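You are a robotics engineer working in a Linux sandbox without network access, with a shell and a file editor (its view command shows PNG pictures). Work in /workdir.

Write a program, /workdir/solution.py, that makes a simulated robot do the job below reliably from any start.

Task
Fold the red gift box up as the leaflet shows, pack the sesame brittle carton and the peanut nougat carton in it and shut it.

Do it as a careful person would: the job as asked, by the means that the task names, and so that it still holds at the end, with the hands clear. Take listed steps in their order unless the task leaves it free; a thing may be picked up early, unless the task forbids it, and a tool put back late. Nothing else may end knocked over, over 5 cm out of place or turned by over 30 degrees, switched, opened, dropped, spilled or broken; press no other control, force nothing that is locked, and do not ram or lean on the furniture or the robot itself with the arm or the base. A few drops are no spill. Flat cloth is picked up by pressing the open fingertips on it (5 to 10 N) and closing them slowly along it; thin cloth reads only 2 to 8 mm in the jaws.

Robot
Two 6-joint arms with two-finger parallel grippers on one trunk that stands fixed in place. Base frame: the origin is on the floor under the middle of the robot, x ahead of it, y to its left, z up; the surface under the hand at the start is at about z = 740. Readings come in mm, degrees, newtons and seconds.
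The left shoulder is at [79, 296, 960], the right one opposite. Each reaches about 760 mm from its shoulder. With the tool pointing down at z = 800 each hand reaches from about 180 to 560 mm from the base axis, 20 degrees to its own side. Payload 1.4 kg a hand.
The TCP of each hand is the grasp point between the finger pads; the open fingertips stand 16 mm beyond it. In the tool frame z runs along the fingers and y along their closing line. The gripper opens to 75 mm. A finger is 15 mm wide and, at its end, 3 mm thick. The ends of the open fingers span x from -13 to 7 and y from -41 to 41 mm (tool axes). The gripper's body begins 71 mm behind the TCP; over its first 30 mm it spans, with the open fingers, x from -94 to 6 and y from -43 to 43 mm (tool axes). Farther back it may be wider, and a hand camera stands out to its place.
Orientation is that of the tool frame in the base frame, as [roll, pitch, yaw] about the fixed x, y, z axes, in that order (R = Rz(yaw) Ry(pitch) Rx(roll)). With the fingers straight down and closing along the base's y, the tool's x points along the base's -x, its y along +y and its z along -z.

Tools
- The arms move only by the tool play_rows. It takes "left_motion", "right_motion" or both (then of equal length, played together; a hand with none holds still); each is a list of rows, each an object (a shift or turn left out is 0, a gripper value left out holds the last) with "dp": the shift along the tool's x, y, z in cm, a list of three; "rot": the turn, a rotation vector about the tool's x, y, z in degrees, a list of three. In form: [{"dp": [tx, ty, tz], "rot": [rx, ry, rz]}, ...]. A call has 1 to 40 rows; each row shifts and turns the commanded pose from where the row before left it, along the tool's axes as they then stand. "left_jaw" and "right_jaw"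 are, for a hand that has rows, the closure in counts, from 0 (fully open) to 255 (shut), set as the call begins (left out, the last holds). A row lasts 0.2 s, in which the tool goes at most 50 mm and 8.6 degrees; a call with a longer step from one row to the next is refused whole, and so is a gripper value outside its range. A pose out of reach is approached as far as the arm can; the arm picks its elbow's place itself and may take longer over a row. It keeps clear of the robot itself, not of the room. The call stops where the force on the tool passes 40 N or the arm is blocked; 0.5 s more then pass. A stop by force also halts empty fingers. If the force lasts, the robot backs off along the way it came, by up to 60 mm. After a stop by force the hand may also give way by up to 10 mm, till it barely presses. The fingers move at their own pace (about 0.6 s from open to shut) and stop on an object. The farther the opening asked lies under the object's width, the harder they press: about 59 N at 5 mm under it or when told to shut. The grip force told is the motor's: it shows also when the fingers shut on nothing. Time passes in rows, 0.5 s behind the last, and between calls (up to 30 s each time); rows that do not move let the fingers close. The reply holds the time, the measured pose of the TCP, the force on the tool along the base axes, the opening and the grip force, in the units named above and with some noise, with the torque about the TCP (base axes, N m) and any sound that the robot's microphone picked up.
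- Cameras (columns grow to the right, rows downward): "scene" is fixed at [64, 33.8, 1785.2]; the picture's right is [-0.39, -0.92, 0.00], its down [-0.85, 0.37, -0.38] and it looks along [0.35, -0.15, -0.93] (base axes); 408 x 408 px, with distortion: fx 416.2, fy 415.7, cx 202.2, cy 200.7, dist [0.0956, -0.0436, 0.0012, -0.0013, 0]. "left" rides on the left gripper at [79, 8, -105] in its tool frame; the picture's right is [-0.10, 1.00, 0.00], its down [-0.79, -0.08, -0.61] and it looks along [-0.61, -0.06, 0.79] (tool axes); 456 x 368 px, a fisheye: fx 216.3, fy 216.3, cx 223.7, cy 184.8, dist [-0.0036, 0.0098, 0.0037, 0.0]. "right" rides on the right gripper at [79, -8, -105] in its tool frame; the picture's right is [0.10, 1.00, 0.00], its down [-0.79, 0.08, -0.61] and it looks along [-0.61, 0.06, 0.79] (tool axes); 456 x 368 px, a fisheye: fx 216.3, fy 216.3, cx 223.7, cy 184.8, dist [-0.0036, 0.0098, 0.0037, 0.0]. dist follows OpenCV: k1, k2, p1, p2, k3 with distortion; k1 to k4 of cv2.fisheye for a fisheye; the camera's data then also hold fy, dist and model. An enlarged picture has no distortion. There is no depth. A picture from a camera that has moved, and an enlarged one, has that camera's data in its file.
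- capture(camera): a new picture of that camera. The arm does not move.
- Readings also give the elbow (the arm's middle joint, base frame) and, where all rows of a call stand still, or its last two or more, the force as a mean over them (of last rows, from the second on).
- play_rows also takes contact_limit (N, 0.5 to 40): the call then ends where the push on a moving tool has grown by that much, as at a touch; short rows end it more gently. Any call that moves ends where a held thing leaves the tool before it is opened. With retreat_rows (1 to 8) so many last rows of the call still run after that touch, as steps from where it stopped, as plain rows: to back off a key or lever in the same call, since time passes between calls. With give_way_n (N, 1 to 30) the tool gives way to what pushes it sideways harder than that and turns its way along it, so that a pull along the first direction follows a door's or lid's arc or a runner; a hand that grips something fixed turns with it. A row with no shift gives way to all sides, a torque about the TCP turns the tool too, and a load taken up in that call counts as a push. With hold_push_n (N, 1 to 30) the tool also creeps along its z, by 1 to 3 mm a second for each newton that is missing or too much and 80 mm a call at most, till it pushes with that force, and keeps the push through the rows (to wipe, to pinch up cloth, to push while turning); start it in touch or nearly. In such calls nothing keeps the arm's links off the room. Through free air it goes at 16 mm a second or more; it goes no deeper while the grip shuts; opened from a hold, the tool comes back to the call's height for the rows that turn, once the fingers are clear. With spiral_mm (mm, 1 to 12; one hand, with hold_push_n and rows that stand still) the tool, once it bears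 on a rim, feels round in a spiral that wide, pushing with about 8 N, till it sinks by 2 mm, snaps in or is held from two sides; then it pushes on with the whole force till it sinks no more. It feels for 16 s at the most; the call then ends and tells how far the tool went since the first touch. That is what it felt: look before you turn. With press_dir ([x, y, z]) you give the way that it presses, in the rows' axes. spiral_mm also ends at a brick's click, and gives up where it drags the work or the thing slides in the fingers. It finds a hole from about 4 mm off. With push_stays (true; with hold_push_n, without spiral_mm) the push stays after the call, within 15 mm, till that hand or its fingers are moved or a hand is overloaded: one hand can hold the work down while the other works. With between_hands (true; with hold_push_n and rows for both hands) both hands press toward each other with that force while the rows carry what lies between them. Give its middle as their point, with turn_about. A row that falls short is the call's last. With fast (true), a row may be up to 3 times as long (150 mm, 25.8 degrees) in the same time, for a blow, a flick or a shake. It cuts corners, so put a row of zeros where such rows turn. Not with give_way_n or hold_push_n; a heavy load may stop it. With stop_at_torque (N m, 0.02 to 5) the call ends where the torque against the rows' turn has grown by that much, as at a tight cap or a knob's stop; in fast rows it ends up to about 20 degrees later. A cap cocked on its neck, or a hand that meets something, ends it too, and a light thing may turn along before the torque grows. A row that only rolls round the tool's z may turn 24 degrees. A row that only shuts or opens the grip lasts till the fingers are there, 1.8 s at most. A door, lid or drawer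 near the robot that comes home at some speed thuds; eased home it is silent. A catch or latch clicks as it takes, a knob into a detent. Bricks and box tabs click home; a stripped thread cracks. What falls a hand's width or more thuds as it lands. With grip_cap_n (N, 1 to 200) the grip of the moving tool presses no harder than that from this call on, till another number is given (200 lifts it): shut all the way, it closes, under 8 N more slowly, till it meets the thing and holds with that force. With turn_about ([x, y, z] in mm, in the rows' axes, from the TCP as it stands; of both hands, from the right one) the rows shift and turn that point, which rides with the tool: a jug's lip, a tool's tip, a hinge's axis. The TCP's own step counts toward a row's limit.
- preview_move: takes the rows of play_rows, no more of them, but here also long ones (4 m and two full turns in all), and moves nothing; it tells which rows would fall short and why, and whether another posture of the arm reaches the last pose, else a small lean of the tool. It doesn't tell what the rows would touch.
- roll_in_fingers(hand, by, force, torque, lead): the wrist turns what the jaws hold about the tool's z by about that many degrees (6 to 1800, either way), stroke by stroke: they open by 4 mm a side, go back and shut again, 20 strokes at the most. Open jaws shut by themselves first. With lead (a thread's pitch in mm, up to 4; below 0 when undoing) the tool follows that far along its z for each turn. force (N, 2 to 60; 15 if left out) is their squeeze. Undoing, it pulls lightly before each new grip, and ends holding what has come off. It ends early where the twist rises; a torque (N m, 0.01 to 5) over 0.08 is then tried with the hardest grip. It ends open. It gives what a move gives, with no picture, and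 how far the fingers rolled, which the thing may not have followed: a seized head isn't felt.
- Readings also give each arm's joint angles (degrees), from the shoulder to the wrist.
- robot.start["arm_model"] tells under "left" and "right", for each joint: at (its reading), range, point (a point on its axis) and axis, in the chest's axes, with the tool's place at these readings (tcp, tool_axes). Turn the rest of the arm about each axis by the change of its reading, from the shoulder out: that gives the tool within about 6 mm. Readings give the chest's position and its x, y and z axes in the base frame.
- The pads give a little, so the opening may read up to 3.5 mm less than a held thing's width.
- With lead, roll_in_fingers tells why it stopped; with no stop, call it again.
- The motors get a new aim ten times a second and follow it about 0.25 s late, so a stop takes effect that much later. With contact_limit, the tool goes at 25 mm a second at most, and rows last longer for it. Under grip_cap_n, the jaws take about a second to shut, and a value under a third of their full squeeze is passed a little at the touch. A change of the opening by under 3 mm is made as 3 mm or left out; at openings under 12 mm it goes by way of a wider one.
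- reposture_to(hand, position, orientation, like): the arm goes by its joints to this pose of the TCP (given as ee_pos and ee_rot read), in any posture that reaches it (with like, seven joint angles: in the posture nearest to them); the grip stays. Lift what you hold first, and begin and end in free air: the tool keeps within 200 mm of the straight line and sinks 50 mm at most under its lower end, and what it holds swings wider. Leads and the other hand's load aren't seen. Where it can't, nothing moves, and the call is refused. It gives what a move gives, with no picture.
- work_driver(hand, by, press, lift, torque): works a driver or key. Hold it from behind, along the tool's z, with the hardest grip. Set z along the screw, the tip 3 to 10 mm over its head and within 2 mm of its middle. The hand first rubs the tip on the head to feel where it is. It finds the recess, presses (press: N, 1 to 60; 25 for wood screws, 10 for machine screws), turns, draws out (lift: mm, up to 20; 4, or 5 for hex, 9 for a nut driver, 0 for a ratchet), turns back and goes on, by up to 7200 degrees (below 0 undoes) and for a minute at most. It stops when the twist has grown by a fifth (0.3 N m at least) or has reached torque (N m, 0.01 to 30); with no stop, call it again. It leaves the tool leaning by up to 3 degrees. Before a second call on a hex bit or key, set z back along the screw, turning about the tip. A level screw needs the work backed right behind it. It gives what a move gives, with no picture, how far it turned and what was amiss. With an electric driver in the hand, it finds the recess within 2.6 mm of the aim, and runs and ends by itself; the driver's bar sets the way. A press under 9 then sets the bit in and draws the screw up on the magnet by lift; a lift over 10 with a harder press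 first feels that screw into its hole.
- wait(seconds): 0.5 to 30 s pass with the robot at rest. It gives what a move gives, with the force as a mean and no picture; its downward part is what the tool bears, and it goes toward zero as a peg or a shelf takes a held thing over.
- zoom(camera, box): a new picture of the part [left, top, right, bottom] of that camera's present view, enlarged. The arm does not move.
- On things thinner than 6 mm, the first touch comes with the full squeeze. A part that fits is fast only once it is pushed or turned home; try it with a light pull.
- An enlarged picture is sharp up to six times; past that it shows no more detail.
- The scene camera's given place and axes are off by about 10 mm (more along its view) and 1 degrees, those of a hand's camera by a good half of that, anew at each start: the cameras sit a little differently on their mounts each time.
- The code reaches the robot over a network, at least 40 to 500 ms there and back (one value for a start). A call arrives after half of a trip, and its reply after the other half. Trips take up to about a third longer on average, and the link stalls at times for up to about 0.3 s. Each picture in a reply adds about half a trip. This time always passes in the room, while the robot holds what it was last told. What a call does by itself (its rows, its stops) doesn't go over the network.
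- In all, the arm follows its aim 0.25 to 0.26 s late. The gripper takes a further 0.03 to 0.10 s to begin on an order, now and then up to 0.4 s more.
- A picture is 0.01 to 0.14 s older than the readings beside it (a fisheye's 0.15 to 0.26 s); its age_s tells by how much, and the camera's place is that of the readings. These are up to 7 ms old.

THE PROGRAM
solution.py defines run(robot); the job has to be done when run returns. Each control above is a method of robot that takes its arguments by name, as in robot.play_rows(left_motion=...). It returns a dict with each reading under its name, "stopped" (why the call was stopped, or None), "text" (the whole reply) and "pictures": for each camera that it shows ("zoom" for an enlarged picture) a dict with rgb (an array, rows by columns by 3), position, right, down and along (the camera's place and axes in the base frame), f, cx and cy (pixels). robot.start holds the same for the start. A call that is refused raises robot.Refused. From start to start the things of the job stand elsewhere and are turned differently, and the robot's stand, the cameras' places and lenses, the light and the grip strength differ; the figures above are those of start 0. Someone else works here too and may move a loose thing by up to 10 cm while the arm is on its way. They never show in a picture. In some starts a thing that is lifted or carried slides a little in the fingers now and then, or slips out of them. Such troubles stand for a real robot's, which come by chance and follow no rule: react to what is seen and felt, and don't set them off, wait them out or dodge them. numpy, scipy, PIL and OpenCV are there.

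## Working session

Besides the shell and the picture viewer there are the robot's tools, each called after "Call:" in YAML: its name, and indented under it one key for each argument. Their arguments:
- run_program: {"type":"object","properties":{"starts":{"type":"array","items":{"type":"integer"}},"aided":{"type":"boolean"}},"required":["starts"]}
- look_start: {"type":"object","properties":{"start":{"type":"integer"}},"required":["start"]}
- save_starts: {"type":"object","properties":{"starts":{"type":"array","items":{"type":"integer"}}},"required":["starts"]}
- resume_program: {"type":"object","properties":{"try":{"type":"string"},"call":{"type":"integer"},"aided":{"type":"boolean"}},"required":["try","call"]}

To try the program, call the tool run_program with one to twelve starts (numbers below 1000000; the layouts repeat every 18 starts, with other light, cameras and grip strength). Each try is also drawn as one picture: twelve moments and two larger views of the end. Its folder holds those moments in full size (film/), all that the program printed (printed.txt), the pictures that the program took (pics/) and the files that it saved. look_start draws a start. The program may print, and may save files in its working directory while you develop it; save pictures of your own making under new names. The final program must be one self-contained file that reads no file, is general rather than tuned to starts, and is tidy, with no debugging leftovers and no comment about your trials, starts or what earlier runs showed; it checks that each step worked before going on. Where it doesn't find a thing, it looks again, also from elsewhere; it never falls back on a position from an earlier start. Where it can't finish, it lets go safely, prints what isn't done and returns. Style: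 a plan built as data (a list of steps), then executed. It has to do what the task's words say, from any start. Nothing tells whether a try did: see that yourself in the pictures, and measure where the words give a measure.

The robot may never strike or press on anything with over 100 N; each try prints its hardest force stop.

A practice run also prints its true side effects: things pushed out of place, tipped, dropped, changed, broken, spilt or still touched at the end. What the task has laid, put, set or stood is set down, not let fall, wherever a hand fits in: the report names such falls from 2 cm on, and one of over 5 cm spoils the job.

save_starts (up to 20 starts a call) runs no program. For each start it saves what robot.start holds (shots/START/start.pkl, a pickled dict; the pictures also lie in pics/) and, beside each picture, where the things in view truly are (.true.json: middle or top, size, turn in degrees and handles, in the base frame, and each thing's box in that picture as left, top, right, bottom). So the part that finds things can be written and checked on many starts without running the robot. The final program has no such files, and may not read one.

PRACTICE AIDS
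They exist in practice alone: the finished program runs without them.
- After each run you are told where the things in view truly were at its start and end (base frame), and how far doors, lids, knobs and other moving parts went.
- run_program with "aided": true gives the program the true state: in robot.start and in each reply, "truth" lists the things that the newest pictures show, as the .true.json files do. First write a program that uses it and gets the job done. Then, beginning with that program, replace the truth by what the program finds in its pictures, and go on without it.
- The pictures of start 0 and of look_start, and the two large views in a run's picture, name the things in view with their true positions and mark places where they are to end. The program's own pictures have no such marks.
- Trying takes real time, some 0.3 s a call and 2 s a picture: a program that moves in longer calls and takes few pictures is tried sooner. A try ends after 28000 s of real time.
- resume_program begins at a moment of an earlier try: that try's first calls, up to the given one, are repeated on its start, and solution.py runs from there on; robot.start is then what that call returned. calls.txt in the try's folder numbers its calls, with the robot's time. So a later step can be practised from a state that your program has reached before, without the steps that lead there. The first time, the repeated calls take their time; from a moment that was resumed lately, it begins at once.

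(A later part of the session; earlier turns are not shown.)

```bash
cd /workdir; cat dev/dev.py
```

```text
import pickle,base64,zlib,time
np.set_printoptions(precision=1,suppress=True,linewidth=200)
TRUTH={};FRESH=[];CALLS=[0];SHOTS=[]
def tname(n):
    n=n.replace('red gift box ','').replace(' wall top',' top').replace(' wall','').replace('lid wing','wing').replace(' flap','');return n
def note(r):
    if 'truth' in r:
        FRESH[:]=[tname(t['name']) for t in r['truth']]
        for t in r['truth']: TRUTH[tname(t['name'])]=t
_call=Rig.call
def call(self,control,**kw):
    r=_call(self,control,**kw);note(r);CALLS[0]+=1
    if control=='play_rows':
        extra=[l for l in r['text'].split('\n') if l and not l.startswith(('left_','right_','clock','chest','left joints','right joints','stops so far'))]
        if extra or r['stopped']: print('   >>',CALLS[0],r['stopped'],[e[:200] for e in extra])
    return r
Rig.call=call
def short(n): return ''.join(w[0] for w in n.split()) if ' ' in n else n
def tangles(): return ' '.join(short(n)+'=%.1f'%TRUTH[n]['now'] for n in FOLDS if n in FRESH and abs(TRUTH[n]['now'])>0.7 and abs(TRUTH[n]['now']-90)>2.6)
def bangles(b): return ' '.join(short(n)+'=%.1f(%.1f)'%(b.angle(n),b.doubt(n)) for n in FOLDS if abs(b.angle(n))>1.5 and abs(b.angle(n)-90)>2.6)
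def tbox():
    t=TRUTH.get('red gift box');return t and (t['centre'],t['yaw'],t['tilt'])
def now(n): return TRUTH[n]['now'] if n in FRESH else np.nan
_fit=Belief.fit
def fit(self,shot):
    m,c=self.mean.copy(),self.cov.copy()
    s=_fit(self,shot)
    SHOTS.append(dict(call=CALLS[0],camera=shot.camera,mount=shot.mount,play=shot.play,q=getattr(shot,'q',None),lead=getattr(shot,'lead',None),m0=m,c0=c,m1=self.mean.copy(),share=s,place=shot.place,rot=shot.rot,truth={n:TRUTH[n].get('now') for n in FRESH}))
    return s
Belief.fit=fit
def checkpoint(obj,name):
    rig=getattr(obj,'rig',obj);robot,reading=rig.robot,rig.reading;rig.robot=None;rig.reading={k:v for k,v in reading.items() if k!='pictures'}
    flat=lambda o:{k:v for k,v in o.__dict__.items() if k not in('rig','belief','arms')}
    pickle.dump(dict(calls=CALLS[0],rig=flat(rig),belief=flat(rig.belief),arms={h:flat(a) for h,a in rig.arms.items()},job=flat(obj) if obj is not rig else {},truth=TRUTH),open('ck_%s.pkl'%name,'wb'))
    rig.robot,rig.reading=robot,reading
    print('CHECKPOINT',name,'call',CALLS[0],'t=%.0f'%reading['clock'])
def restore(robot):
    d=pickle.loads(zlib.decompress(base64.b64decode(STATE)))
    rig=Rig.__new__(Rig);rig.__dict__.update(d['rig']);rig.robot=robot;rig.arms={}
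    for h in HANDS: a=rig.arms[h]=Arm.__new__(Arm);a.__dict__.update(d['arms'][h])
    b=rig.belief=Belief.__new__(Belief);b.__dict__.update(d['belief']);b.arms=rig.arms
    for h in HANDS: rig.arms[h].error=b.mean[b.ARM[h]]
    for h in HANDS: rig.arms[h].limits=np.array(rig.arms[h].limits);rig.arms[h].limits+=(rig.arms[h].limits[1,1]>117.5)*np.array([1.,-1.])
    CALLS[0]=d['calls'];TRUTH.update(d['truth']);note(robot.start)
    return rig,d['job']
def dump(rig): pickle.dump((SHOTS,{h:a.__dict__ for h,a in rig.arms.items()}),open('shots.pkl','wb'))
PARK={'left':aim([300,280,930],180),'right':aim([300,-280,930],180)}
def quick_cal(robot):
    note(robot.start);g=Rig(robot);b=g.belief
    t=TRUTH['red gift box'];b.mean[b.BOX]=[*t['centre'][:2],t['yaw']];b.cov[b.BOX,b.BOX]=np.diag([1,1,.5])
    c=b.origin
    g.move({h:[PARK[h]] for h in HANDS},jaws={h:75 for h in HANDS})
    for h,s in(('left',1),('right',-1)):
        for k,(d,hd,ln) in enumerate([((-40,40,150),-20,(0,0)),((-60,60,110),-80,(0,20)),((-50,0,110),30,(-20,0)),((0,30,100),-40,(-20,25))]):
            g.move({h:[aim(c+vec(d)*[1,s,1],180+s*hd,vec(ln)*[1,s])]},rest=1)
            shot=g.shot(h)
            if k==0: g.learn_fingers(h,shot)
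            b.fit(shot)
        g.learn_fingers(h,shot)
        g.move({h:[PARK[h]]})
    return g
def cam_tool(g,shot):
    e=g.arms[shot.camera].error
    given=shot.rot@matrix(e[15:18]).T;R=given@shot.mount[1].T
    return shot.place-given@e[12:15]-R@shot.mount[0],R
def low(at,heading,lean=(0,0),force=(0,0,0),opening=0): return aim(at,heading,lean,force,lowest(heading,lean,opening))
def look(g,h,mm=1,deg=.5,cr=.3,tag=''):
    b=g.belief;b.loosen(mm,deg,cr);s=g.shot(h);sh=b.fit(s);print(' look',tag,h,'%.2f/%d'%(sh,s.sought.sum()),b.mean[b.BOX],tbox(),'|',bangles(b),'|',tangles());return s
def drag2(g,goal,yaw,f=3.5):
    b=g.belief;c=b.origin;d=wrap(yaw-b.yaw);n=max(2,int(abs(d)/8)+1)
    P={}
    for h,s in(('left',1),('right',-1)):
        r=turn(UP,-d/2)@vec(0,s*100,0);P[h]=[c+(vec(goal,TABLE)-c)*t+turn(UP,d*t)@r+[0,0,CARD] for t in np.linspace(0,1,n+1)]
    W=lambda h,p,z=0,F=(0,0,0):low(p+[0,0,z],180,(-5,20 if h=='left' else -20),F)
    g.move({h:[W(h,P[h][0],60),W(h,P[h][0],8)] for h in HANDS},jaws={h:0 for h in HANDS})
    g.move({h:[W(h,P[h][0],-1),W(h,P[h][0],-1,(0,0,-f))] for h in HANDS},speed=20)
    F=lambda h,i:0.55*(f+1)*unit(P[h][i]-P[h][i-1])+[0,0,-f]
    g.move({h:[W(h,P[h][i],-1,F(h,i)) for i in range(1,n+1)]+[W(h,P[h][-1],-1,(0,0,-f))] for h in HANDS},speed=50)
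    g.move({h:[W(h,P[h][-1],10),W(h,P[h][-1],90)] for h in HANDS},rest=1)
    b.mean[b.BOX]=[*goal,b.yaw+d];look(g,'left',8,3);look(g,'right',0,0)
def prise(g,h,edge,out,heading,radius,top,N,holder,holdat,holdhead,holdlean,side=(0,0),back=(4,20),speed=25,HF=30):
    b=g.belief;out=vec(out,0);edge=vec(edge,0);side=vec(side)
    tipy=37.5*np.sign(tool(heading)[:,1]@out)
    pt=lowest(heading,side+back[0]*out[:2]);pt[1]=tipy
    W=lambda r,z,f=0,up=0,bk=back[0]:aim(edge+out*r+[0,0,z],heading,side+bk*out[:2],-f*out+[0,0,up],pt)
    Hd=lambda z,f=0,dn=0:low(vec(holdat,z),holdhead,holdlean,f*out+[0,0,-dn])
    g.go(**{h:[W(3,60),W(3,9)],holder:[Hd(60),Hd(9)]},jaws={h:75,holder:75},rest=1);look(g,h)
    g.go(**{h:[W(3,0),W(3,-.5,0,-3)],holder:[Hd(1),Hd(1,0,HF)]},speed=20)
    g.go(**{h:[W(-1,-.5,N+2,-3),W(-1,-.5,N,-1.5)],holder:[Hd(1,N*.6,HF)]},speed=25);p0=b.to_box(g.tip(h,pt))
    path=[]
    for th in np.arange(6,top+1,6):
        n=N*np.interp(th,[0,24,top],[1,1,.5])
        path.append(W(radius*(cos(th)-1),radius*sin(th),n*cos(th),1.5-n*sin(th),np.interp(th,[6,36],back)))
    g.go(**{h:path},speed=speed);print(h,edge,p0,'->',b.to_box(g.tip(h,pt)),tangles(),tbox())
    last=path[-1].copy();last[6:9]=0;away=last.copy();away[:3]+=out*radius*.7+[0,0,5];up=away.copy();up[2]=90
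    g.go(**{h:[last,away,up],holder:[Hd(1,0,10),Hd(1,0,10),Hd(80)]},speed=70,rest=1)
    g.shot(h);g.shot('scene');print('   rest',tangles(),tbox())

def shape_with(b,**ang):
    a=b.mean[b.ANGLES].copy()
    for k,v in ang.items():
        for i,n in enumerate(FOLDS):
            if k==short(n): a[i]=v
    return Shape(a)
def tip(g,h,p=TIP): return g.belief.to_box(g.tip(h,p))
def rep(g,tag,h=None,p=TIP):
    print(tag,'t=%.0f'%g.reading['clock'],'' if h is None else '%s F%s'%(tip(g,h,p),vec(g.reading[h+'_force'])@turn(UP,g.belief.yaw)),tangles(),tbox())
def holder(at,heading,lean,opening=75):
    if np.isscalar(lean): lean=lean*vec(cos(heading),sin(heading))
    pt=lowest(heading,lean)
    back=-tool(heading,*lean)[:,2]
    return lambda z,F=(0,0,0):aim(vec(at,1)+back*(z-1)/back[2],heading,lean,F,pt)
def prise2(g,h,edge,out,heading,radius,top,other,Hd,N=9,D=4,side=(0,0),op=30,HF=20):
    b=g.belief;out=vec(out,0);edge=vec(edge,0);side=vec(side)
    pt=lowest(heading,side+7*out[:2]);pt[1]=op/2*np.sign(tool(heading)[:,1]@out)
    W=lambda r,z,f=0,up=0,bk=7:aim(edge+out*r+[0,0,z],heading,side+bk*out[:2],-f*out+[0,0,up],pt)
    g.go(**{h:[W(3,70),W(3,9)],other:[Hd(70),Hd(9)]},jaws={h:op,other:75},rest=1);look(g,h)
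    g.go(**{h:[W(3,0),W(3,-.5,0,-D)],other:[Hd(1),Hd(1,(0,0,-HF))]},speed=20)
    g.go(**{h:[W(-1,-.5,N+2,-D),W(-1,-.5,N,-D/2)],other:[Hd(1,N*.5*out+[0,0,-HF])]},speed=25);rep(g,'engaged',h,pt)
    def arc(th):
        n=np.interp(th,[0,24,54],[N,N,0]);be=np.interp(th,[6,36],[7,20]);s=np.interp(th,[24,70],[0,12]);ft=np.interp(th,[24,54],[0,2])
        r,z=(radius*cos(th)-s*sin(be),radius*sin(th)-s*cos(be)) if th<=70 else ((radius-12)*cos(th)+.8*sin(th),(radius-12)*sin(th))
        return W(r-radius,z,n*cos(th)+ft*sin(th),np.interp(th,[0,24,54],[1.5,1.5,0])-n*sin(th)+ft*cos(th),be)
    return arc,pt

def prise3(g,h,edge,out,heading,radius,top,other,Hd,N=8,D=4,side=(0,0),op=30,HF=20,first=20):
    b=g.belief;out=vec(out,0);edge=vec(edge,0);side=vec(side)
    pt=lowest(heading,side+7*out[:2]);pt[1]=op/2*np.sign(tool(heading)[:,1]@out)
    W=lambda r,z,f=0,up=0,bk=7:aim(edge+out*r+[0,0,z],heading,side+bk*out[:2],-f*out+[0,0,up],pt)
    g.go(**{h:[W(3,50),W(3,9)],other:[Hd(60),Hd(9)]},jaws={h:op,other:75},rest=1);look(g,h)
    g.go(**{h:[W(3,0),W(3,-.5,0,-D)],other:[Hd(1),Hd(1,(0,0,-HF))]},speed=20)
    g.go(**{h:[W(-1,-.5,N+2,-D),W(-1,-.5,N,-D/2)],other:[Hd(1,N*.5*out+[0,0,-HF])]},speed=25);rep(g,'engaged',h,pt)
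    A=lambda th,n,s,be:W(radius*(cos(th)-1)-s*sin(be),radius*sin(th)-s*cos(be),n*cos(th),1.5-n*sin(th),be)
    g.go(**{h:[A(th,N,0,np.interp(th,[6,36],[7,20])) for th in np.linspace(0,first,4)[1:]]},speed=40);rep(g,'first',h,pt)
    g.go(**{h:[W(8,radius*sin(first),bk=12),W(8,8,bk=15)]},speed=60);rep(g,' rest',h,pt)
    g.go(**{h:[W(6,0,bk=15),W(4,-.5,0,-2,15),W(-1,-.5,5,-2,15)]},speed=25);rep(g,'engaged',h,pt)
    def arc(th):
        n=np.interp(th,[0,24,54],[5,5,0]);be=np.interp(th,[6,36],[15,20]);s=np.interp(th,[5,24,70],[4,5,12]);ft=np.interp(th,[24,54],[0,2])
        r,z=(radius*cos(th)-s*sin(be),radius*sin(th)-s*cos(be)) if th<=70 else ((radius-12)*cos(th)+.8*sin(th),(radius-12)*sin(th))
        return W(r-radius,z,n*cos(th)+ft*sin(th),np.interp(th,[0,24,54],[1.5,1.5,0])-n*sin(th)+ft*cos(th),be)
    g.go(**{h:[arc(t) for t in np.arange(12,top+1,6)]},speed=40);rep(g,'top',h,pt)
    w=arc(top);w[6:9]=0;v=w.copy();v[:3]=edge+out*8+[0,0,w[2]];u=v.copy();u[2]=70
    g.go(**{h:[w,v,u],other:[Hd(1,(0,0,-HF)),Hd(1),Hd(80)]},speed=70,rest=1);rep(g,' rest')

def prise4(g,h,edge,out,heading,radius,top,other,Hd,N=10,D=4,side=(0,0),op=30,HF=20,be=7,steps=1):
    b=g.belief;out=vec(out,0);edge=vec(edge,0);side=vec(side)
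    pt=lowest(heading,side+be*out[:2]);pt[1]=op/2*np.sign(tool(heading)[:,1]@out)
    W=lambda r,z,f=0,up=0:aim(edge+out*r+[0,0,z],heading,side+be*out[:2],-f*out+[0,0,up],pt)
    g.go(**{h:[W(3,50),W(3,9)],other:[Hd(60),Hd(9)]},jaws={h:op,other:75},rest=1);b.loosen(1,.5);b.fit(g.shot(h))
    g.go(**{h:[W(3,0),W(3,-.5,0,-D)],other:[Hd(1),Hd(1,(0,0,-HF))]},speed=20)
    g.go(**{h:[W(-1,-.5,N,-D),W(-1,-.5,N,-D/2)],other:[Hd(1,N*.5*out+[0,0,-HF])]},speed=25);rep(g,'engaged',h,pt)
    A=lambda th,n:W(radius*(cos(th)-1),radius*sin(th),n*cos(th),2-n*sin(th))
    for part in np.array_split(np.linspace(0,top,9)[1:],steps):
        g.go(**{h:[A(th,N) for th in part]},speed=40);rep(g,' at %.0f'%part[-1],h,pt)
    g.go(**{h:[A(top,0),W(8,radius*sin(top)),W(8,60)],other:[Hd(1,(0,0,-HF)),Hd(1),Hd(80)]},speed=70,rest=1);g.shot(h);rep(g,' rest')

def prise5(g,h,fold,edge,out,heading,radius,side,start=0,N=10,D=4,top=54):
    b=g.belief;out=vec(out,0);edge=vec(edge,0);side=vec(side)
    pt=lowest(heading,side+7*out[:2]);pt[1]=15*np.sign(tool(heading)[:,1]@out)
    W=lambda r,z,f=0,up=0:aim(edge+out*r+[0,0,z],heading,side+7*out[:2],-f*out+[0,0,up],pt)
    s=radius*sin(start);r0=radius*(cos(start)-1)-s*sin(7)
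    g.go(**{h:[W(r0+3,9),W(r0+3,0),W(r0+3,-.5,0,-D),W(r0-1,-.5,N,-D),W(r0-1,-.5,N,-D/2)]},speed=22);rep(g,'engaged',h,pt)
    A=lambda th,n,a:W(radius*(cos(th)-1)-s*sin(7),radius*sin(th)-s,n*cos(a),2-n*sin(a))
    th=start
    for k in range(5):
        to=min(top+4,th+20)
        g.go(**{h:[A(t,N,max(th,t-8)) for t in np.linspace(th,to,4)[1:]]},speed=40)
        p=tip(g,h,pt);th=np.degrees(np.arcsin(np.clip((p[2]+s)/radius,0,1)));rep(g,' to %.0f est %.0f'%(to,th),h,pt)
        if th>top-8: break
    g.go(**{h:[A(th,0,0),W(8,radius*sin(th)),W(8,40)]},speed=70,rest=1);g.shot(h);rep(g,' rest')
    return W
def truthset(g):
    g.shot('scene');b=g.belief
    for n in FOLDS:
        if n in FRESH: b.assume(n,TRUTH[n]['now'],1.5)
def bend(g,h,pose,angles,f,tag='',top=9,extra=lambda:None):
    for a in angles:
        w=pose(a);t=unit(pose(a+1)[:3]-pose(a-1)[:3])
        for k in range(3):
            w[6:9]=f*t;g.go(**{h:[w]},speed=50)
            d=w[:3]-tip(g,h,w[9:]);lag=d@t
            print('  ',tag,a,'f=%.1f lag=%.1f'%(f,lag),d,vec(g.reading[h+'_force'])@turn(UP,g.belief.yaw))
            f=np.clip(f+np.clip(.12*lag,-1,1.2),0,top)
            if lag<5: break
        extra()
    return f
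def G(b,th,la,w,ga,p=(98,166,.8),f=0,pt=(0,0,8),wt=None):
    iw=NAMES.index('right wing')
    S=shape_with(b,rw=w,back=th,lid=la);St=shape_with(b,rw=wt or w,back=th,lid=la)
    R=St.rot[iw]@turn(UP,ga)@np.array([[0,0,-1],[-1,0,0],[0,1,0.]])
    return aim_axes(S.place('right wing',p),R,S.rot[2][:,2]*f,vec(pt))
def mir(w,s):
    if s>0: return w
    w=w.copy();w[[0,4,6,10]]*=-1;w[3]=180-w[3];return w
HN={1:'right',-1:'left'}
def sgo(g,s,main=None,other=None,jaw=None,ojaw=None,**k):
    P={HN[s]:main and [mir(w,s) for w in main],HN[-s]:other and [mir(w,s) for w in other]}
    J={h:v for h,v in((HN[s],jaw),(HN[-s],ojaw)) if v is not None}
    return g.go(**P,jaws=J,**k)
def stip(g,s,p=TIP): return tip(g,HN[s],p*[1,s,1])*[s,1,1]
def sbend(g,s,pose,angles,f,**k): return bend(g,HN[s],lambda a:mir(pose(a),s),angles,f,**k)
HOME=aim([190,-50,130],-30,(15,-10))
def see(g,s,tag=''):
    g.shot(HN[s]);A=list(FRESH);g.shot('scene');FRESH.extend(A);b=g.belief
    for n in FOLDS:
        if n in FRESH: b.assume(n,TRUTH[n]['now'],1.5)
    rep(g,tag)
def ears(g,s,deep=165,op=12):
    b=g.belief;side=HN[s];keys=[-15,55,95,125,165]
    def B(phi,f=0,r=36):
        o=[np.interp(phi,keys,v) for v in([-108,-106,-88,-88,-88],[50,48,34,10,-2],[-24,-27,-37,-42,-42])]
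        return aim(shape_with(b,back=88,rbe=phi).place('right back ear',(76+r,53.5+20,-4)),o[0],o[1:],[-f*sin(phi),-f*cos(phi),0])
    w=B(-15);w[1]+=24;u=w.copy();u[:3]+=[50,-5,45]
    sgo(g,s,[u,w],jaw=0)
    sgo(g,s,[B(p,np.interp(p,[0,90],[.3,1.2])) for p in(-15,10,35,60,85,110)],speed=50);see(g,s,'ear 110 %s'%stip(g,s))
    sbend(g,s,B,(130,150,deep),1.4,top=3,extra=lambda:see(g,s))
    w=B(70);u=w.copy();u[:3]+=[50,-25,50]
    sgo(g,s,[B(140),B(110),B(90),w,u,HOME],speed=70,rest=1);see(g,s,'rest')
    pt=vec(1,-22,16)
    F=lambda phi,f=0:aim(vec(76+36*cos(phi),-53.5+36*sin(phi),33),0,(15,-8),[-f*sin(phi),f*cos(phi),0],pt)
    w=F(-35);u=w.copy();u[2]=85
    sgo(g,s,[u,w],jaw=44)
    sgo(g,s,[F(p,np.interp(p,[0,90],[.3,1.2])) for p in(-15,10,35,60,85,110,128)]+[aim([50,-53.5,33],0,(15,-4),(-.7,0,0))],speed=50);see(g,s,'front ear %s'%stip(g,s))
    w=aim([50,-53.5,33],0,(15,-4))
    sgo(g,s,[w],jaw=op,rest=5,grip_cap_n=10);see(g,s,'squeezed %s'%g.reading[side+'_opening'])
    sgo(g,s,[w],jaw=44,rest=3);w=F(80);u=w.copy();u[2]=85
    sgo(g,s,[F(110),w,u,HOME],speed=70,rest=1);see(g,s,'rest')

_PROF=[(6.5,-62),(6.5,16),(-4,16),(-14,2),(-30,-18),(-48,-34),(-65,-43),(-90,-50)]
_FP2=np.vstack([np.linspace(a,c,int(np.hypot(*np.subtract(a,c))/2)+2) for a,c in zip(_PROF[:-1],_PROF[1:])]);_FT2=np.interp(-_FP2[:,1],[-16,0,15,35,55,70],[3,5.5,8,15,23,24])
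def fingers(op,sides=(-1,1)): return np.vstack([np.c_[_FP2[:,0],s*(op/2+t),_FP2[:,1]] for s in sides for t in(0*_FT2,_FT2)])
def touching(S,w,name,op=0,sides=(-1,1),face=1):
    i=NAMES.index(name);R=tool(*w[3:6]);X=((fingers(op,sides)-w[9:])@R.T+w[:3]-S.shift[i])@S.rot[i]
    O=OUTLINES[i];E=np.roll(O,-1,0)-O;N=unit(np.c_[E[:,1],-E[:,0]]);ins=(X[:,:2]@N.T-(O*N).sum(1)).max(1)<=0
    if not ins.any(): return w
    k=np.argmax(np.where(ins,face*X[:,2],-99));w=w.copy();w[:3]-=S.rot[i][:,2]*(X[k,2]-(0 if face>0 else 1.6));return w
def keyed(keys,a):
    keys=np.array(keys,float);return np.array([np.interp(a,keys[:,0],c) for c in keys.T[1:]])
FE=[(-10,-120,30,0,88),(45,-105,33,-8,90),(90,-55,33,-16,87),(125,-28,20,-8,82),(160,-20,5,-2,78)]
def front_ear(g,s,deep=162):
    b=g.belief
    def F(phi,f=0):
        o=keyed(FE,phi);S=shape_with(b,front=o[3],rfe=phi)
        return touching(S,aim(S.place('right front ear',(76+39,-53.5-20,-4)),o[0],o[1:3],[-f*sin(phi),f*cos(phi),0]),'right front ear')
    w=F(-5);w[1]-=18;u=w.copy();u[:3]+=[30,0,55]
    sgo(g,s,[u,w],jaw=0)
    sgo(g,s,[F(p,np.interp(p,[0,90],[.3,1.2])) for p in(-5,15,35,55,75,95,115)],speed=50);see(g,s,'ear 115 %s'%stip(g,s))
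    sbend(g,s,F,(132,148,deep),1.2,top=3,extra=lambda:see(g,s))
    w=F(75);u=w.copy();u[:3]+=[35,0,55]
    sgo(g,s,[F(140),F(115),F(95),w,u,HOME],speed=70,rest=1);see(g,s,'rest')
BE=[(-15,-108,50,-24,88),(55,-106,48,-27,88),(95,-88,34,-37,86),(125,-88,10,-42,80),(165,-88,-2,-42,77)]
def back_ear(g,s,deep=165):
    b=g.belief
    def B(phi,f=0):
        o=keyed(BE,phi);S=shape_with(b,back=o[3],rbe=phi)
        return touching(S,aim(S.place('right back ear',(76+38,53.5+20,-4)),o[0],o[1:3],[-f*sin(phi),-f*cos(phi),0]),'right back ear')
    w=B(-15);w[1]+=22;u=w.copy();u[:3]+=[50,-5,45]
    sgo(g,s,[u,w],jaw=0)
    sgo(g,s,[B(p,np.interp(p,[0,90],[.3,1.2])) for p in(-15,10,35,60,85,110)],speed=50);see(g,s,'ear 110 %s'%stip(g,s))
    sbend(g,s,B,(130,150,deep),1.2,top=3,extra=lambda:see(g,s))
    w=B(70);u=w.copy();u[:3]+=[50,-25,50]
    sgo(g,s,[B(140),B(110),B(90),w,u,HOME],speed=70,rest=1);see(g,s,'rest')
PANEL=holder((-178,-5),180,32)
def swap(g,s):
    """hand -s lets go of its panel; hand s presses its own"""
    sgo(g,s,None,[PANEL(1),PANEL(70),mir(HOME,-1)],speed=100,rest=1)
    sgo(g,-s,None,[PANEL(70),PANEL(9)],ojaw=75);sgo(g,-s,None,[PANEL(1),PANEL(1,(0,0,-15))],speed=20)
#POSES
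def P_ear(b,back,ear,F=(0,0,0)):
    S=shape_with(b,back=back,rbe=ear);R=S.rot[NAMES.index('right back ear')]@turn(UP,-35)@np.array([[1,0,0],[0,0,-1],[0,1,0.]])
    return aim_axes(S.place('right back ear',(76+30,53.5+33,.8)),R,F)
def P_wall(y=-53.8,z=37,tilt=0):
    w=aim([-46,y,z],180,(-29,0));R=turn((0,1,0),-tilt);c=vec(-78,0,0)
    return aim_axes(c+R@(w[:3]-c)+[0,0,tilt/4],R@tool(*w[3:6]))
RA=[(8,47,-18),(45,40,-18),(90,20,-20)]
def P_raise(b,al,be=0,f=0):
    o=keyed(RA,al);S=shape_with(b,ro=al,rt=be/2,ri=be/2)
    return touching(S,aim(S.place('right inner',(178,-18,-4)),-90,o,f*S.rot[NAMES.index('right inner')][:,2]),'right inner')
RB=[(45,30,-20),(90,25,-20),(150,20,-20),(180,15,-20),(220,11,-20),(270,0,-20)]
def P_roll(b,t,al=None,f=0,op=50):
    al=min(t,90) if al is None else al;be=t-al
    o=keyed(RB,t);S=shape_with(b,ro=al,rt=be/2,ri=be/2);pt=vec(1,op/2+1.5,16)
    return touching(S,aim(S.place('right inner',(181,-20,-3)),-90,o,f*S.rot[NAMES.index('right inner')][:,2],pt),'right inner',op,(1,))
#ENDPOSES

def upright_back(g,s):
    b=g.belief;side=HN[s];ear=b.angle(side+' back ear');w=P_ear(b,b.angle('back'),ear);u=w.copy();u[:3]+=[0,-25,50]
    sgo(g,s,[u,w],jaw=26);sgo(g,s,[w],jaw=0,grip_cap_n=20,rest=5);print('ear pinch',g.reading[side+'_opening'])
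    e=P_ear(b,92,ear,(0,-.3,-1.5))
    sgo(g,s,[P_ear(b,80,ear),e],speed=30,rest=1);see(g,s,'pushed %s'%stip(g,s))
    u=e.copy();u[:3]+=[0,-25,50];u[6:9]=0
    sgo(g,s,[e],jaw=26,rest=2);sgo(g,s,[u,HOME],rest=1);see(g,s,'rest')
def pinch_wall(g,s):
    """the hand that is not s pinches the front wall"""
    b=g.belief;y=-53.5-40*cos(b.angle('front'))
    sgo(g,s,None,[P_wall(y,100),P_wall(y)],ojaw=40,speed=100)
    sgo(g,s,None,[P_wall()],ojaw=0,speed=25,rest=4,grip_cap_n=200);print('wall pinch',g.reading[HN[-s]+'_opening'])
def free_wall(g,s):
    sgo(g,s,None,[P_wall()],ojaw=40,rest=2);sgo(g,s,None,[P_wall(z=100),mir(HOME,-1)],rest=1)
def raise_side(g,s):
    b=g.belief
    A=lambda x,z:aim([x,-18,z],-90,(47,-18))
    sgo(g,s,[A(225,70),A(212,14)],[P_wall(tilt=7)],jaw=0,rest=1);see(g,s,'tilted')
    sgo(g,s,[A(182,14)],speed=60)
    sgo(g,s,[P_raise(b,25,3,.3)],[P_wall()],speed=40);see(g,s,'25')
    sgo(g,s,[P_raise(b,a,a/9,.6) for a in(40,55,70,80,92)],speed=60,rest=1);see(g,s,'92 %s'%stip(g,s))
    sgo(g,s,[P_raise(b,90,35,1)],speed=60,rest=10);see(g,s,'92+35 %s'%stip(g,s))
    w=P_raise(b,40,10);u=w.copy();u[:3]+=[35,0,25]
    sgo(g,s,[P_raise(b,80,10),P_raise(b,60,10),w,u,aim([200,-50,170],-30,(15,-10))],speed=80,rest=1);see(g,s,'rest')
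def roll_side(g,s):
    b=g.belief;side=HN[s];al=b.angle(side+' outer');b.assume(side+' top',4,3);b.assume(side+' inner',4,3)
    w=P_roll(b,al+4,al-4);w[0]+=14;u=w.copy();u[:3]+=[15,0,60]
    sgo(g,s,[u,w],jaw=50)
    sgo(g,s,[P_roll(b,t,min(90,t-10),.8) for t in(al+10,80,100,120)],speed=60,rest=1);see(g,s,'120')
    sbend(g,s,lambda t:P_roll(b,t),(140,160,180,200,218),1.2,top=5,extra=lambda:see(g,s))
    free_wall(g,s);see(g,s,'free')
def geo(g,*names):
    t=TRUTH['red gift box'];R=turn(UP,t['yaw']);c=vec(t['centre'])*[1,1,0]+[0,0,740]
    print('     ',' '.join('%s%s'%(short(n),(vec(TRUTH[n]['centre'])-c)@R) for n in names if n in FRESH),'op',g.reading['left_opening'],g.reading['left_grip_force'],g.reading['right_opening'],g.reading['right_grip_force'])
def lock(g,s):
    side=HN[s];N=[side+n for n in(' outer',' top',' inner')]
    W=lambda x=75.6,z=16,f=0:aim([x,-20,z],-90,(0,-20),(0,0,-f))
    sgo(g,s,[W(68,26),W(68)],jaw=26,speed=40)
    for k in range(3):
        sgo(g,s,[W()],jaw=k,grip_cap_n=200,speed=30,rest=4);print('squeeze',g.reading[side+'_opening'],g.reading[side+'_grip_force'])
        if g.reading[side+'_opening']<6.7 and g.reading[side+'_grip_force']>30: break
    for f in(4,13,16,19,22):
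        sgo(g,s,[W(f=f)],jaw=0,grip_cap_n=7,speed=30,rest=3);print('press',f,stip(g,s),g.reading[side+'_opening'],g.reading[side+'_grip_force'])
        if 'click' in g.reading['text']: break
    z=stip(g,s)[2]
    sgo(g,s,[W(z=z)]);sgo(g,s,[W(z=z)],jaw=24,rest=4);see(g,s,'open')
    sgo(g,s,[aim([75.6,-45,95],-90,(0,-20)),HOME],rest=1);see(g,s,'rest')
def pack(g,name,y,lean):
    t=TRUTH[name];c=vec(t['centre']);hd=t['yaw'];n=g.natural('left',c)-10;hd=n+wrap(hd-n,180)
    pt=TIP-[0,0,2];A=lambda z:aim([c[0],c[1],740+z],hd,14*vec(cos(hd),sin(hd)),point=pt)
    g.go(left=[aim([-240,-30,130],180)],speed=150);g.move({'left':[A(130),A(40)]},jaws={'left':66},speed=150);g.move({'left':[A(9)]},speed=50,rest=1)
    g.jaws(20,left=0);print('grip',g.reading['left_opening'],g.reading['left_grip_force'])
    g.move({'left':[A(110)]})
    B=lambda z,y=y,l=lean:aim_axes([0,y,z],turn((1,0,0),-l)@tool(180,-14,0),point=pt)
    z0=1.6+9*cos(lean)+20*abs(sin(lean))+1
    g.go(left=[B(120,-30,0)+vec(-240,np.zeros(11)),B(95,0,0)],rest=1,speed=150);look(g,'left',2,1);g.go(left=[B(72,y*.8),B(45),B(z0+8)],speed=60);g.go(left=[B(z0)],speed=20,rest=1);print(tip(g,'left',pt),z0)
    g.go(left=[B(z0)],jaws={'left':47},rest=3);g.go(left=[B(45,y*.8),B(70,y*.4,lean/2),B(110,0,0)],speed=80,rest=1);see(g,-1,'packed')
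    tb=TRUTH['red gift box'];t=TRUTH[name];print(name,(vec(t['centre'])-tb['centre'])@turn(UP,tb['yaw']),t['yaw']-tb['yaw'],t.get('tilt'))
#POSES
def P_lid(b,la,ga=50,x=-50,s=90,tk=0,back=89,out=0,name='lid'):
    S=shape_with(b,back=back,lid=la,tuck=tk);R=S.rot[NAMES.index(name)]@turn(UP,ga)@np.array([[-1,0,0],[0,0,-1],[0,-1,0.]])
    return aim_axes(S.place(name,(x,111.6+s,.8))-out*R[:,2],R)
#ENDPOSES

#POSES
def P_wing(b,la,w,ga=35,F=(0,0,0)):
    S=shape_with(b,back=89.5,lid=la,rw=w);R=S.rot[NAMES.index('right wing')]@turn(UP,ga)@np.array([[0,0,-1],[-1,0,0],[0,1,0.]])
    return aim_axes(S.place('right wing',(101,178,.8)),R,F)
def P_tuck(b,la,t,ga=50,flip=1,F=(0,0,0),p=(42,244)):
    S=shape_with(b,back=89.5,lid=la,tuck=t);R=S.rot[NAMES.index('tuck')]@turn(UP,ga)@np.array([[0,0,-1],[-flip,0,0],[0,flip,0.]])
    return aim_axes(S.place('tuck',(*p,.8)),R,F)
#ENDPOSES

#POSES
def P_corner(b,la,out=0,off=0,op=50,F=(0,0,0),up=0):
    S=shape_with(b,back=89.5,lid=la);R=turn((1,0,0),keyed([(-15,12),(10,15),(50,40)],la)[0])@tool(-135,20,20)
    W=aim_axes(S.place('lid',(68.5,111.6+64,33)),R,F,vec(6,-op/2,16))
    W=touching(S,W,'lid',op,(1,));W[:3]+=vec(out,0,0)+S.rot[NAMES.index('lid')]@vec(0,up,-off);return W
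def P_vee(b,la,t,rho=32,x=25,lean=None,F=(0,0,0),extra=0):
    S=shape_with(b,back=89.5,lid=la,tuck=t);A=S.place('tuck',(x,216.4+rho,0));B=S.place('lid',(x,216.4-rho,0));op=np.linalg.norm(A-B)+extra
    R=turn((1,0,0),la+t/2-90 if lean is None else lean)@tool(0,8,0)
    return aim_axes(A,R,F,vec(5,op/2,16)),op
#ENDPOSES
def back_off(w,d):
    w=w.copy();w[:3]-=d*tool(*w[3:6])[:,2];w[6:9]=0;return w
def both(g,path,other=None,op=None,**k):
    return sgo(g,1,path,other or path,jaw=op,ojaw=op,**k) if 0 else g.go(right=path,left=[mir(w,-1) for w in(other or path)],jaws=None if op is None else dict(left=op,right=op),**k)
def wings(g):
    b=g.belief;la=b.angle('lid');R=P_wing(b,la,b.angle('right wing'),24);L=P_wing(b,la,b.angle('left wing'),24)
    both(g,[back_off(R,50),R],[back_off(L,50),L],30,speed=80,rest=1)
    both(g,[R],[L],0,rest=5,grip_cap_n=200);see(g,1,'pinched %s %s'%(g.reading['left_opening'],g.reading['right_opening']))
    W=lambda w,la=-12:P_wing(b,la,w,24,(0,0,-1))
    both(g,[W(25,-20),W(45)],speed=70);see(g,1,'45')
    both(g,[W(45)],[W(w) for w in(65,85,108)],speed=70,rest=25);see(g,-1,'left')
    both(g,[W(w) for w in(45,45,65,85,108)],[W(w) for w in(80,55)],speed=70,rest=25);see(g,1,'right')
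    both(g,[W(w,-3) for w in(80,55)],[W(55,-3)],speed=70);see(g,1,'55')
    w=P_wing(b,-3,55,24);both(g,[w],op=30,rest=3);both(g,[back_off(w,50),HOME],rest=1);see(g,1,'rest')
def tuck(g):
    b=g.belief;la=b.angle('lid');w=P_tuck(b,la,0,25)
    sgo(g,1,[w+vec(42,np.zeros(11)),w],jaw=30,speed=100,rest=1);sgo(g,1,[w],jaw=0,rest=5);see(g,1,'pinched %s'%g.reading['right_opening'])
    for la,t,f in((-10,30,0),(-18,60,1),(-30,90,2),(-42,112,2)):
        sgo(g,1,[P_tuck(b,la,t,25,F=(0,0,-f))],speed=60);see(g,1,'%d %d'%(la,t))
    g.call('wait',seconds=20)
    sgo(g,1,[P_tuck(b,la,t,25) for la,t in((-25,85),(-4,62))],speed=60);see(g,1,'back')
    w=P_tuck(b,-4,62,25);sgo(g,1,[w],jaw=30,rest=3);sgo(g,1,[w+vec(45,np.zeros(11)),HOME+vec(0,0,30,np.zeros(9))],rest=1);see(g,1,'rest')

def enter(g):
    b=g.belief;la=b.angle('lid');C=lambda *a,**k:P_corner(b,*a,**k)
    both(g,[C(la,75,8,up=25),C(la,42,8),C(la,30,4)],op=50,speed=80,rest=1);see(g,1,'beside')
    for a in((la+3,18,1),(la+8,8),(0,0),(15,0),(30,0),(42,0),(52,0)):
        both(g,[C(*a,F=(-.6 if a[1]>10 else -1.2,-.3,-.3))],speed=50);see(g,1,'%s %s'%(a,stip(g,1,vec(6,-25,16))))
    both(g,[C(52,0)],rest=10)
    both(g,[C(52,12,4),C(52,30,25),HOME+vec(0,0,30,np.zeros(9))],speed=60,rest=1);see(g,1,'rest')
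```

```bash
cd /workdir; for f in h1 h2 h3 h4 i1 i3 i6 j1 j2 j3 j4; do echo "### $f"; cat dev/$f.py; done; echo; cat dev/pl.py; cat dev/ot.py; cat mont.py
```

```text
### h1
def run(robot):
    g,_=restore(robot);b=g.belief
    Hd=holder((5,60),0,28)
    g.go(left=[aim([-30,-100,50],180,(-18,-7))],right=[Hd(60),Hd(9)],jaws={'left':30,'right':75},rest=1);look(g,'left')
    g.go(right=[Hd(1),Hd(1,(0,0,-20)),Hd(1,(0,-3,-20))],speed=20)
    prise5(g,'left','front',(-30,-111.8),(0,-1),180,58.3,(-18,0))
    g.go(right=[Hd(1),Hd(80)]);truthset(g);look(g,'left')
    g.go(right=[aim([180,120,80],-90,(10,-15))])
    Hd=holder((-45,165),-145,25)
    g.go(right=[aim([108,166,40],-90,(7,-15))],left=[Hd(60),Hd(9)],jaws={'left':75,'right':30},rest=1);look(g,'right')
    g.go(left=[Hd(1),Hd(1,(0,0,-20)),Hd(1,(3,0,-20))],speed=20)
    prise5(g,'right','right wing',(119.7,166),(1,0),-90,49.7,(0,-15),top=22)
    g.go(left=[Hd(1),Hd(80)]);truthset(g);look(g,'right');checkpoint(g,'wing')
    Hd=holder((-25,-8),180,25,60);w0=b.angle('right wing')
    C=vec(6,5.3,2)
    def E(th,lid,rw,ln,f=.8,off=0,C=C):
        S=shape_with(b,rw=rw,back=th,lid=lid);return aim(S.place('right wing',(119.7,170,-off)),-90,ln,S.rot[3][:,2]*f,C)
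    L=(45,-15);C0=vec(6,3.5,11)
    g.go(left=[Hd(80),Hd(9)],right=[aim([140,172,40],-90,L),aim([135,175,6],-90,L)],jaws={'right':0,'left':60})
    g.go(left=[Hd(1),Hd(1,(0,0,-15))],right=[aim([128,175,3],-90,L,(0,0,-1)),aim([113,175,3],-90,L,(-2,0,-1))],speed=20);rep(g,'under','right',C0)
    g.go(right=[E(0,0,w,L,0,0,C0) for w in(20,32,44,52)],speed=40);g.shot('scene');rep(g,'pump','right',C0)
    g.go(right=[E(0,0,35,L,0,0,C0),aim([128,175,12],-90,L),aim([125,175,5],-90,L),E(0,0,22,L,0)],speed=40,rest=1);g.shot('scene');rep(g,'under','right',C)
    for a in((6,2,28,(45,-15)),(20,7,30,(46,-12)),(35,10,32,(48,-8)),(50,12,33,(48,-4)),(64,14,33,(48,0)),(76,17,33,(48,0))):
        g.go(right=[E(*a)],speed=50);g.shot('scene');rep(g,'back %d %s'%(a[0],E(*a)[:3]),'right',C)
    g.call('wait',seconds=20)
    g.go(right=[E(60,10,28,(48,0),0),E(40,6,22,(48,-4),0,6)],speed=60,rest=1);truthset(g);rep(g,'rest')
    H2=holder((-172,-5),180,30)
    g.go(left=[Hd(1),Hd(90),H2(90),H2(9)],jaws={'left':75});g.go(left=[H2(1),H2(1,(0,0,-15))],speed=20);look(g,'right');checkpoint(g,'back1')
### h2
def run(robot):
    g,_=restore(robot);b=g.belief
    Hd=holder((-45,165),-145,25);w0=b.angle('right wing');iw=NAMES.index('right wing')
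    def G(th,la,w,ga,p=(98,166,.8),f=0,pt=(0,0,8),wt=None):
        S=shape_with(b,rw=w,back=th,lid=la);St=shape_with(b,rw=wt or w,back=th,lid=la)
        R=St.rot[iw]@turn(UP,ga)@np.array([[0,0,-1],[-1,0,0],[0,1,0.]])
        return aim_axes(S.place('right wing',p),R,S.rot[2][:,2]*f,vec(pt))
    op=24;lo=vec(1,-op/2,15.5);L=(43,-16)
    A=lambda x,z,F=(0,0,0):aim([x,166,z],-96,L,F,lo)
    g.go(left=[Hd(60),Hd(9)],right=[A(130,40),A(126,9)],jaws={'right':op})
    g.go(left=[Hd(1),Hd(1,(0,0,-12))],right=[A(125,2.5,(0,0,-1)),A(112,2.5,(-3,0,-1))],speed=20);rep(g,'under','right',lo)
    E=lambda w,d:G(0,0,w,-15,(119.7,166,0),0,lo-[0,0,d],45)
    g.go(right=[E(w,d) for w,d in((20,7),(30,9),(40,12),(46,16))],speed=40);g.shot('scene');rep(g,'pump','right',lo)
    g.go(right=[G(0,0,46,-15,(98,166,0),0,(0,-op/2,8))],speed=40);g.shot('scene');rep(g,'deep','right',lo)
    g.go(right=[G(0,0,45,-15)],jaws={'right':0},grip_cap_n=5,speed=20,rest=5);g.shot('scene');g.shot('right');rep(g,'shut %s'%g.reading['right_opening'],'right',vec(0,0,8))
    H2=holder((-172,-5),180,30)
    g.go(left=[Hd(1),Hd(70),H2(70),H2(9)]);g.go(left=[H2(1),H2(1,(0,0,-15))],speed=20);checkpoint(g,'pinched')
    for a in((15,5,45,-12),(30,9,45,0),(45,11,45,15),(60,13,45,32),(75,15,42,48)):
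        g.go(right=[G(*a,f=1)],speed=40);g.shot('scene');rep(g,'%s %s'%(a,G(*a)[:3]),'right',vec(0,0,8))
    g.go(right=[G(*a,f=1)],jaws={'right':0},grip_cap_n=200,rest=4);g.shot('right');checkpoint(g,'firm')
    for a in((90,0,42,48),(105,-12,42,48),(120,-25,42,48),(135,-37,42,48),(146,-45,42,48)):
        g.go(right=[G(*a,f=3)],speed=40);g.shot('scene');rep(g,'%s %s'%(a,G(*a)[:3]),'right',vec(0,0,8))
    g.call('wait',seconds=25)
    g.go(right=[G(*a) for a in((125,-35,35,48),(105,-26,30,48),(88,-20,25,48))],speed=40);g.shot('scene');rep(g,'back')
    g.go(right=[G(88,-20,25,48)],jaws={'right':30},rest=3);g.go(right=[G(88,-20,25,48,pt=(0,0,60))],rest=1);truthset(g);rep(g,'rest');look(g,'right');checkpoint(g,'back')
### h3
def run(robot):
    g,_=restore(robot);b=g.belief
    pose=lambda th:G(b,th,np.interp(th,[70,146],[87,103])-th,42,48)
    def ex(): g.shot('scene');g.shot('right');rep(g,'')
    bend(g,'right',pose,(85,97,109,121,132,143),3.5,extra=ex)
    g.call('wait',seconds=25)
    g.go(right=[G(b,*a) for a in((125,-33,35,48),(105,-24,30,48),(92,-18,25,48))],speed=40);ex()
    g.go(right=[G(b,92,-18,25,48)],jaws={'right':30},rest=3);g.go(right=[G(b,92,-18,25,48,pt=(0,0,60)),aim([170,-20,150],-40,(20,-10))],rest=1);g.shot('right');truthset(g);rep(g,'rest');checkpoint(g,'back')
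### h4
def run(robot):
    g,_=restore(robot);b=g.belief;b.assume('back',88,3);b.assume('lid',-20,3)
    F=lambda th,f=0:aim(shape_with(b,front=th).place('front',(30,-99.5,-2)),0,(10,-25),[0,f*sin(th),f*cos(th)])
    g.go(right=[aim([60,-130,100],0,(10,-25)),aim([30,-125,10],0,(10,-25))],jaws={'right':0})
    g.go(right=[aim([30,-108,12],0,(10,-25))]+[F(t,np.interp(t,[30,100],[1,3])) for t in(35,50,65,80,95,110)],speed=50)
    bend(g,'right',F,(125,138,148),3.2,extra=lambda:see(g,1))
    g.call('wait',seconds=25)
    g.go(right=[F(t) for t in(120,100,75)]+[aim([40,-80,110],0,(10,-25)),HOME],speed=80,rest=1);see(g,1,'rest');checkpoint(g,'walls')
    ears(g,1);checkpoint(g,'ears1')
### i1
def run(robot):
    g,_=restore(robot);b=g.belief
    front_ear(g,1);look(g,'right');checkpoint(g,'ears2')
    swap(g,1);look(g,'left');back_ear(g,-1);front_ear(g,-1);look(g,'left');checkpoint(g,'ears4')
### i3
def run(robot):
    g,_=restore(robot);b=g.belief
    upright_back(g,-1);look(g,'left')
    pinch_wall(g,1);sgo(g,-1,None,[PANEL(1),PANEL(70),mir(HOME,-1)],speed=100,rest=1);look(g,'right',3,1)
    raise_side(g,1);b.assume('right top',2,2);look(g,'right',3,1);free_wall(g,1);look(g,'left');checkpoint(g,'outer1')
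    pinch_wall(g,-1);look(g,'left',3,1);raise_side(g,-1);b.assume('left top',2,2);look(g,'left',3,1);checkpoint(g,'outer2')
    roll_side(g,-1);checkpoint(g,'inner1')
### i6
def run(robot):
    g,_=restore(robot);b=g.belief
    lock(g,1);look(g,'right',4,1);checkpoint(g,'inner2')
    pack(g,'sesame brittle carton',26,-17);pack(g,'peanut nougat carton',-23,8)
    g.go(left=[mir(HOME,-1)],rest=1);look(g,'left',3,1);checkpoint(g,'packed')
### j1
def run(robot):
    g,_=restore(robot);b=g.belief
    wings(g);look(g,'right',4,2);look(g,'left',0,0);checkpoint(g,'wings')
    tuck(g);look(g,'right',4,2);look(g,'left',0,0);checkpoint(g,'tuck')
### j2
def run(robot):
    g,_=restore(robot);b=g.belief
    tuck(g);look(g,'right',4,2);look(g,'left',0,0);checkpoint(g,'tuck')
    enter(g);look(g,'right',4,2);look(g,'left',0,0);checkpoint(g,'enter')
### j3
def run(robot):
    g,_=restore(robot);b=g.belief
    la=b.angle('lid');C=lambda *a,**k:P_corner(b,*a,**k)
    both(g,[C(la,75,8,up=25),C(la,42,8),C(la,30,4)],op=50,speed=80,rest=1)
    both(g,[C(*a,F=(-.3 if a[1]>10 else -.7,-.5,-.5)) for a in((la+3,18,1),(la+8,8),(0,0),(15,0),(30,0))]+[C(a,0,up=4,F=(-.6,-.6,-1)) for a in(45,58)],speed=50,rest=1);see(g,1,'down %s'%stip(g,1,vec(6,-25,16)));checkpoint(g,'down')
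    for o,f in((6,0),(12,0),(12,4),(12,10),(20,25)):
        both(g,[C(58,o,f,up=4,F=(0,0,-.7*(f==0)))],speed=40,rest=2);see(g,1,'out %d %d'%(o,f))
    both(g,[C(58,100,25,up=4),HOME+vec(10,0,30,np.zeros(9))],speed=60,rest=1);see(g,1,'rest');look(g,'right',4,2);checkpoint(g,'enter')
### j4
def run(robot):
    g,_=restore(robot);b=g.belief;la=b.angle('lid');t=b.angle('tuck')
    V=lambda *a,**k:P_vee(b,*a,**k)
    A=[V(l,t,lean=-4)[0] for l in(la-14,la,44,54)];op=V(54,t)[1];u=A[0].copy();u[0]+=90;u[2]+=10
    sgo(g,1,[u,A[0]],jaw=op,speed=100);sgo(g,1,A[1:],speed=50,rest=1);see(g,1,'on %s %s'%(stip(g,1,A[-1][9:]),A[-1][:3]))
    for l,t in((54,80),(54,95),(54,106),(54,116),(62,116),(69,114)):
        w,op=V(l,t);sgo(g,1,[w],jaw=op,speed=40,rest=1);see(g,1,'%d %d op %.0f %.1f %s %s'%(l,t,op,g.reading['right_opening'],stip(g,1,w[9:]),w[:3]))
    checkpoint(g,'tucked')
    S=lambda l:shape_with(b,back=89.5,lid=l)
    L=lambda l,f=0,up=0,op=75:aim(S(l).place('lid',(15,216.4-32,-up)),0,(8,-25),(0,0,-f),vec(5,-op/2,16))
    w=L(69);sgo(g,1,[L(69,op=op)],jaw=op+6,rest=2);see(g,1,'opened')
    L=lambda l,f=0,up=0,op=op+6:aim(S(l).place('lid',(15,216.4-32,-up)),0,(8,0),(0,0,-f),vec(5,-op/2,16))
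    sgo(g,1,[L(69)],rest=2);see(g,1,'level')
    sgo(g,1,[L(80,1),L(88,2)],speed=30,rest=2);see(g,1,'pressed')
    sgo(g,1,[L(88,0,40),HOME],rest=2);see(g,1,'rest');g.call('wait',seconds=30);see(g,1,'later')

exec(open('/workdir/dev/plan.py').read())
def short(n): return "".join(w[0] for w in n.split()) if " " in n else n
_s=open('/workdir/dev/dev.py').read()
exec(_s[_s.index('def shape_with'):_s.index('def tip')]);exec(_s[_s.index('def mir'):_s.index('HN=')]);exec(_s[_s.index('def touching'):_s.index('FE=')]);exec(_s[_s.index('def G('):_s.index('def mir')])
for part in _s.split('#POSES')[1:]: exec(part.split('#ENDPOSES')[0])
HOME=aim([190,-50,130],-30,(15,-10))
setbox()

BOX=dict(front=90,back=90,lo=90,lt=90,li=90,ro=90,rt=90,ri=90,lfe=90,lbe=90,rfe=90,rbe=90)
def room(h,w):
    q=g.posture(h,g.on_box(w));return -9 if q is None else g.arms[h].room(q)
def useck(f):
    d=pickle.load(open(glob.glob(f)[0],'rb'));b.mean[:]=d['belief']['mean'];return d
import glob,json,pickle,sys,time
sys.path.insert(0,'/workdir')
from mont import mont
exec(''.join(open(f).read() for f in sorted(glob.glob('/workdir/src/[a-y]_*.py'))))
np.set_printoptions(precision=2,suppress=True,linewidth=200)
def load(f):
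    j=json.load(open(f[:-3]+'json'));j['rgb']=cv2.imread(f)[...,::-1].copy();return j
import cv2,numpy as np,sys
def mont(fs,out,cols=3,scale=1.0,label=True):
    ims=[cv2.imread(f) if isinstance(f,str) else f for f in fs]
    ims=[cv2.resize(i,None,fx=scale,fy=scale,interpolation=cv2.INTER_AREA if scale<1 else cv2.INTER_CUBIC) for i in ims]
    h=max(i.shape[0] for i in ims);w=max(i.shape[1] for i in ims)
    rows=(len(ims)+cols-1)//cols
    M=np.zeros((rows*h,cols*w,3),'u1')
    for k,i in enumerate(ims):
        i=i.copy()
        if label and isinstance(fs[k],str): cv2.putText(i,fs[k].split('/')[-1][:-4],(3,14),0,0.45,(0,255,255),1)
        M[k//cols*h:k//cols*h+i.shape[0],k%cols*w:k%cols*w+i.shape[1]]=i
    cv2.imwrite(out,M)
if __name__=='__main__':
    mont(sys.argv[3:],'pics/m0.png',int(sys.argv[1]),float(sys.argv[2]))
```

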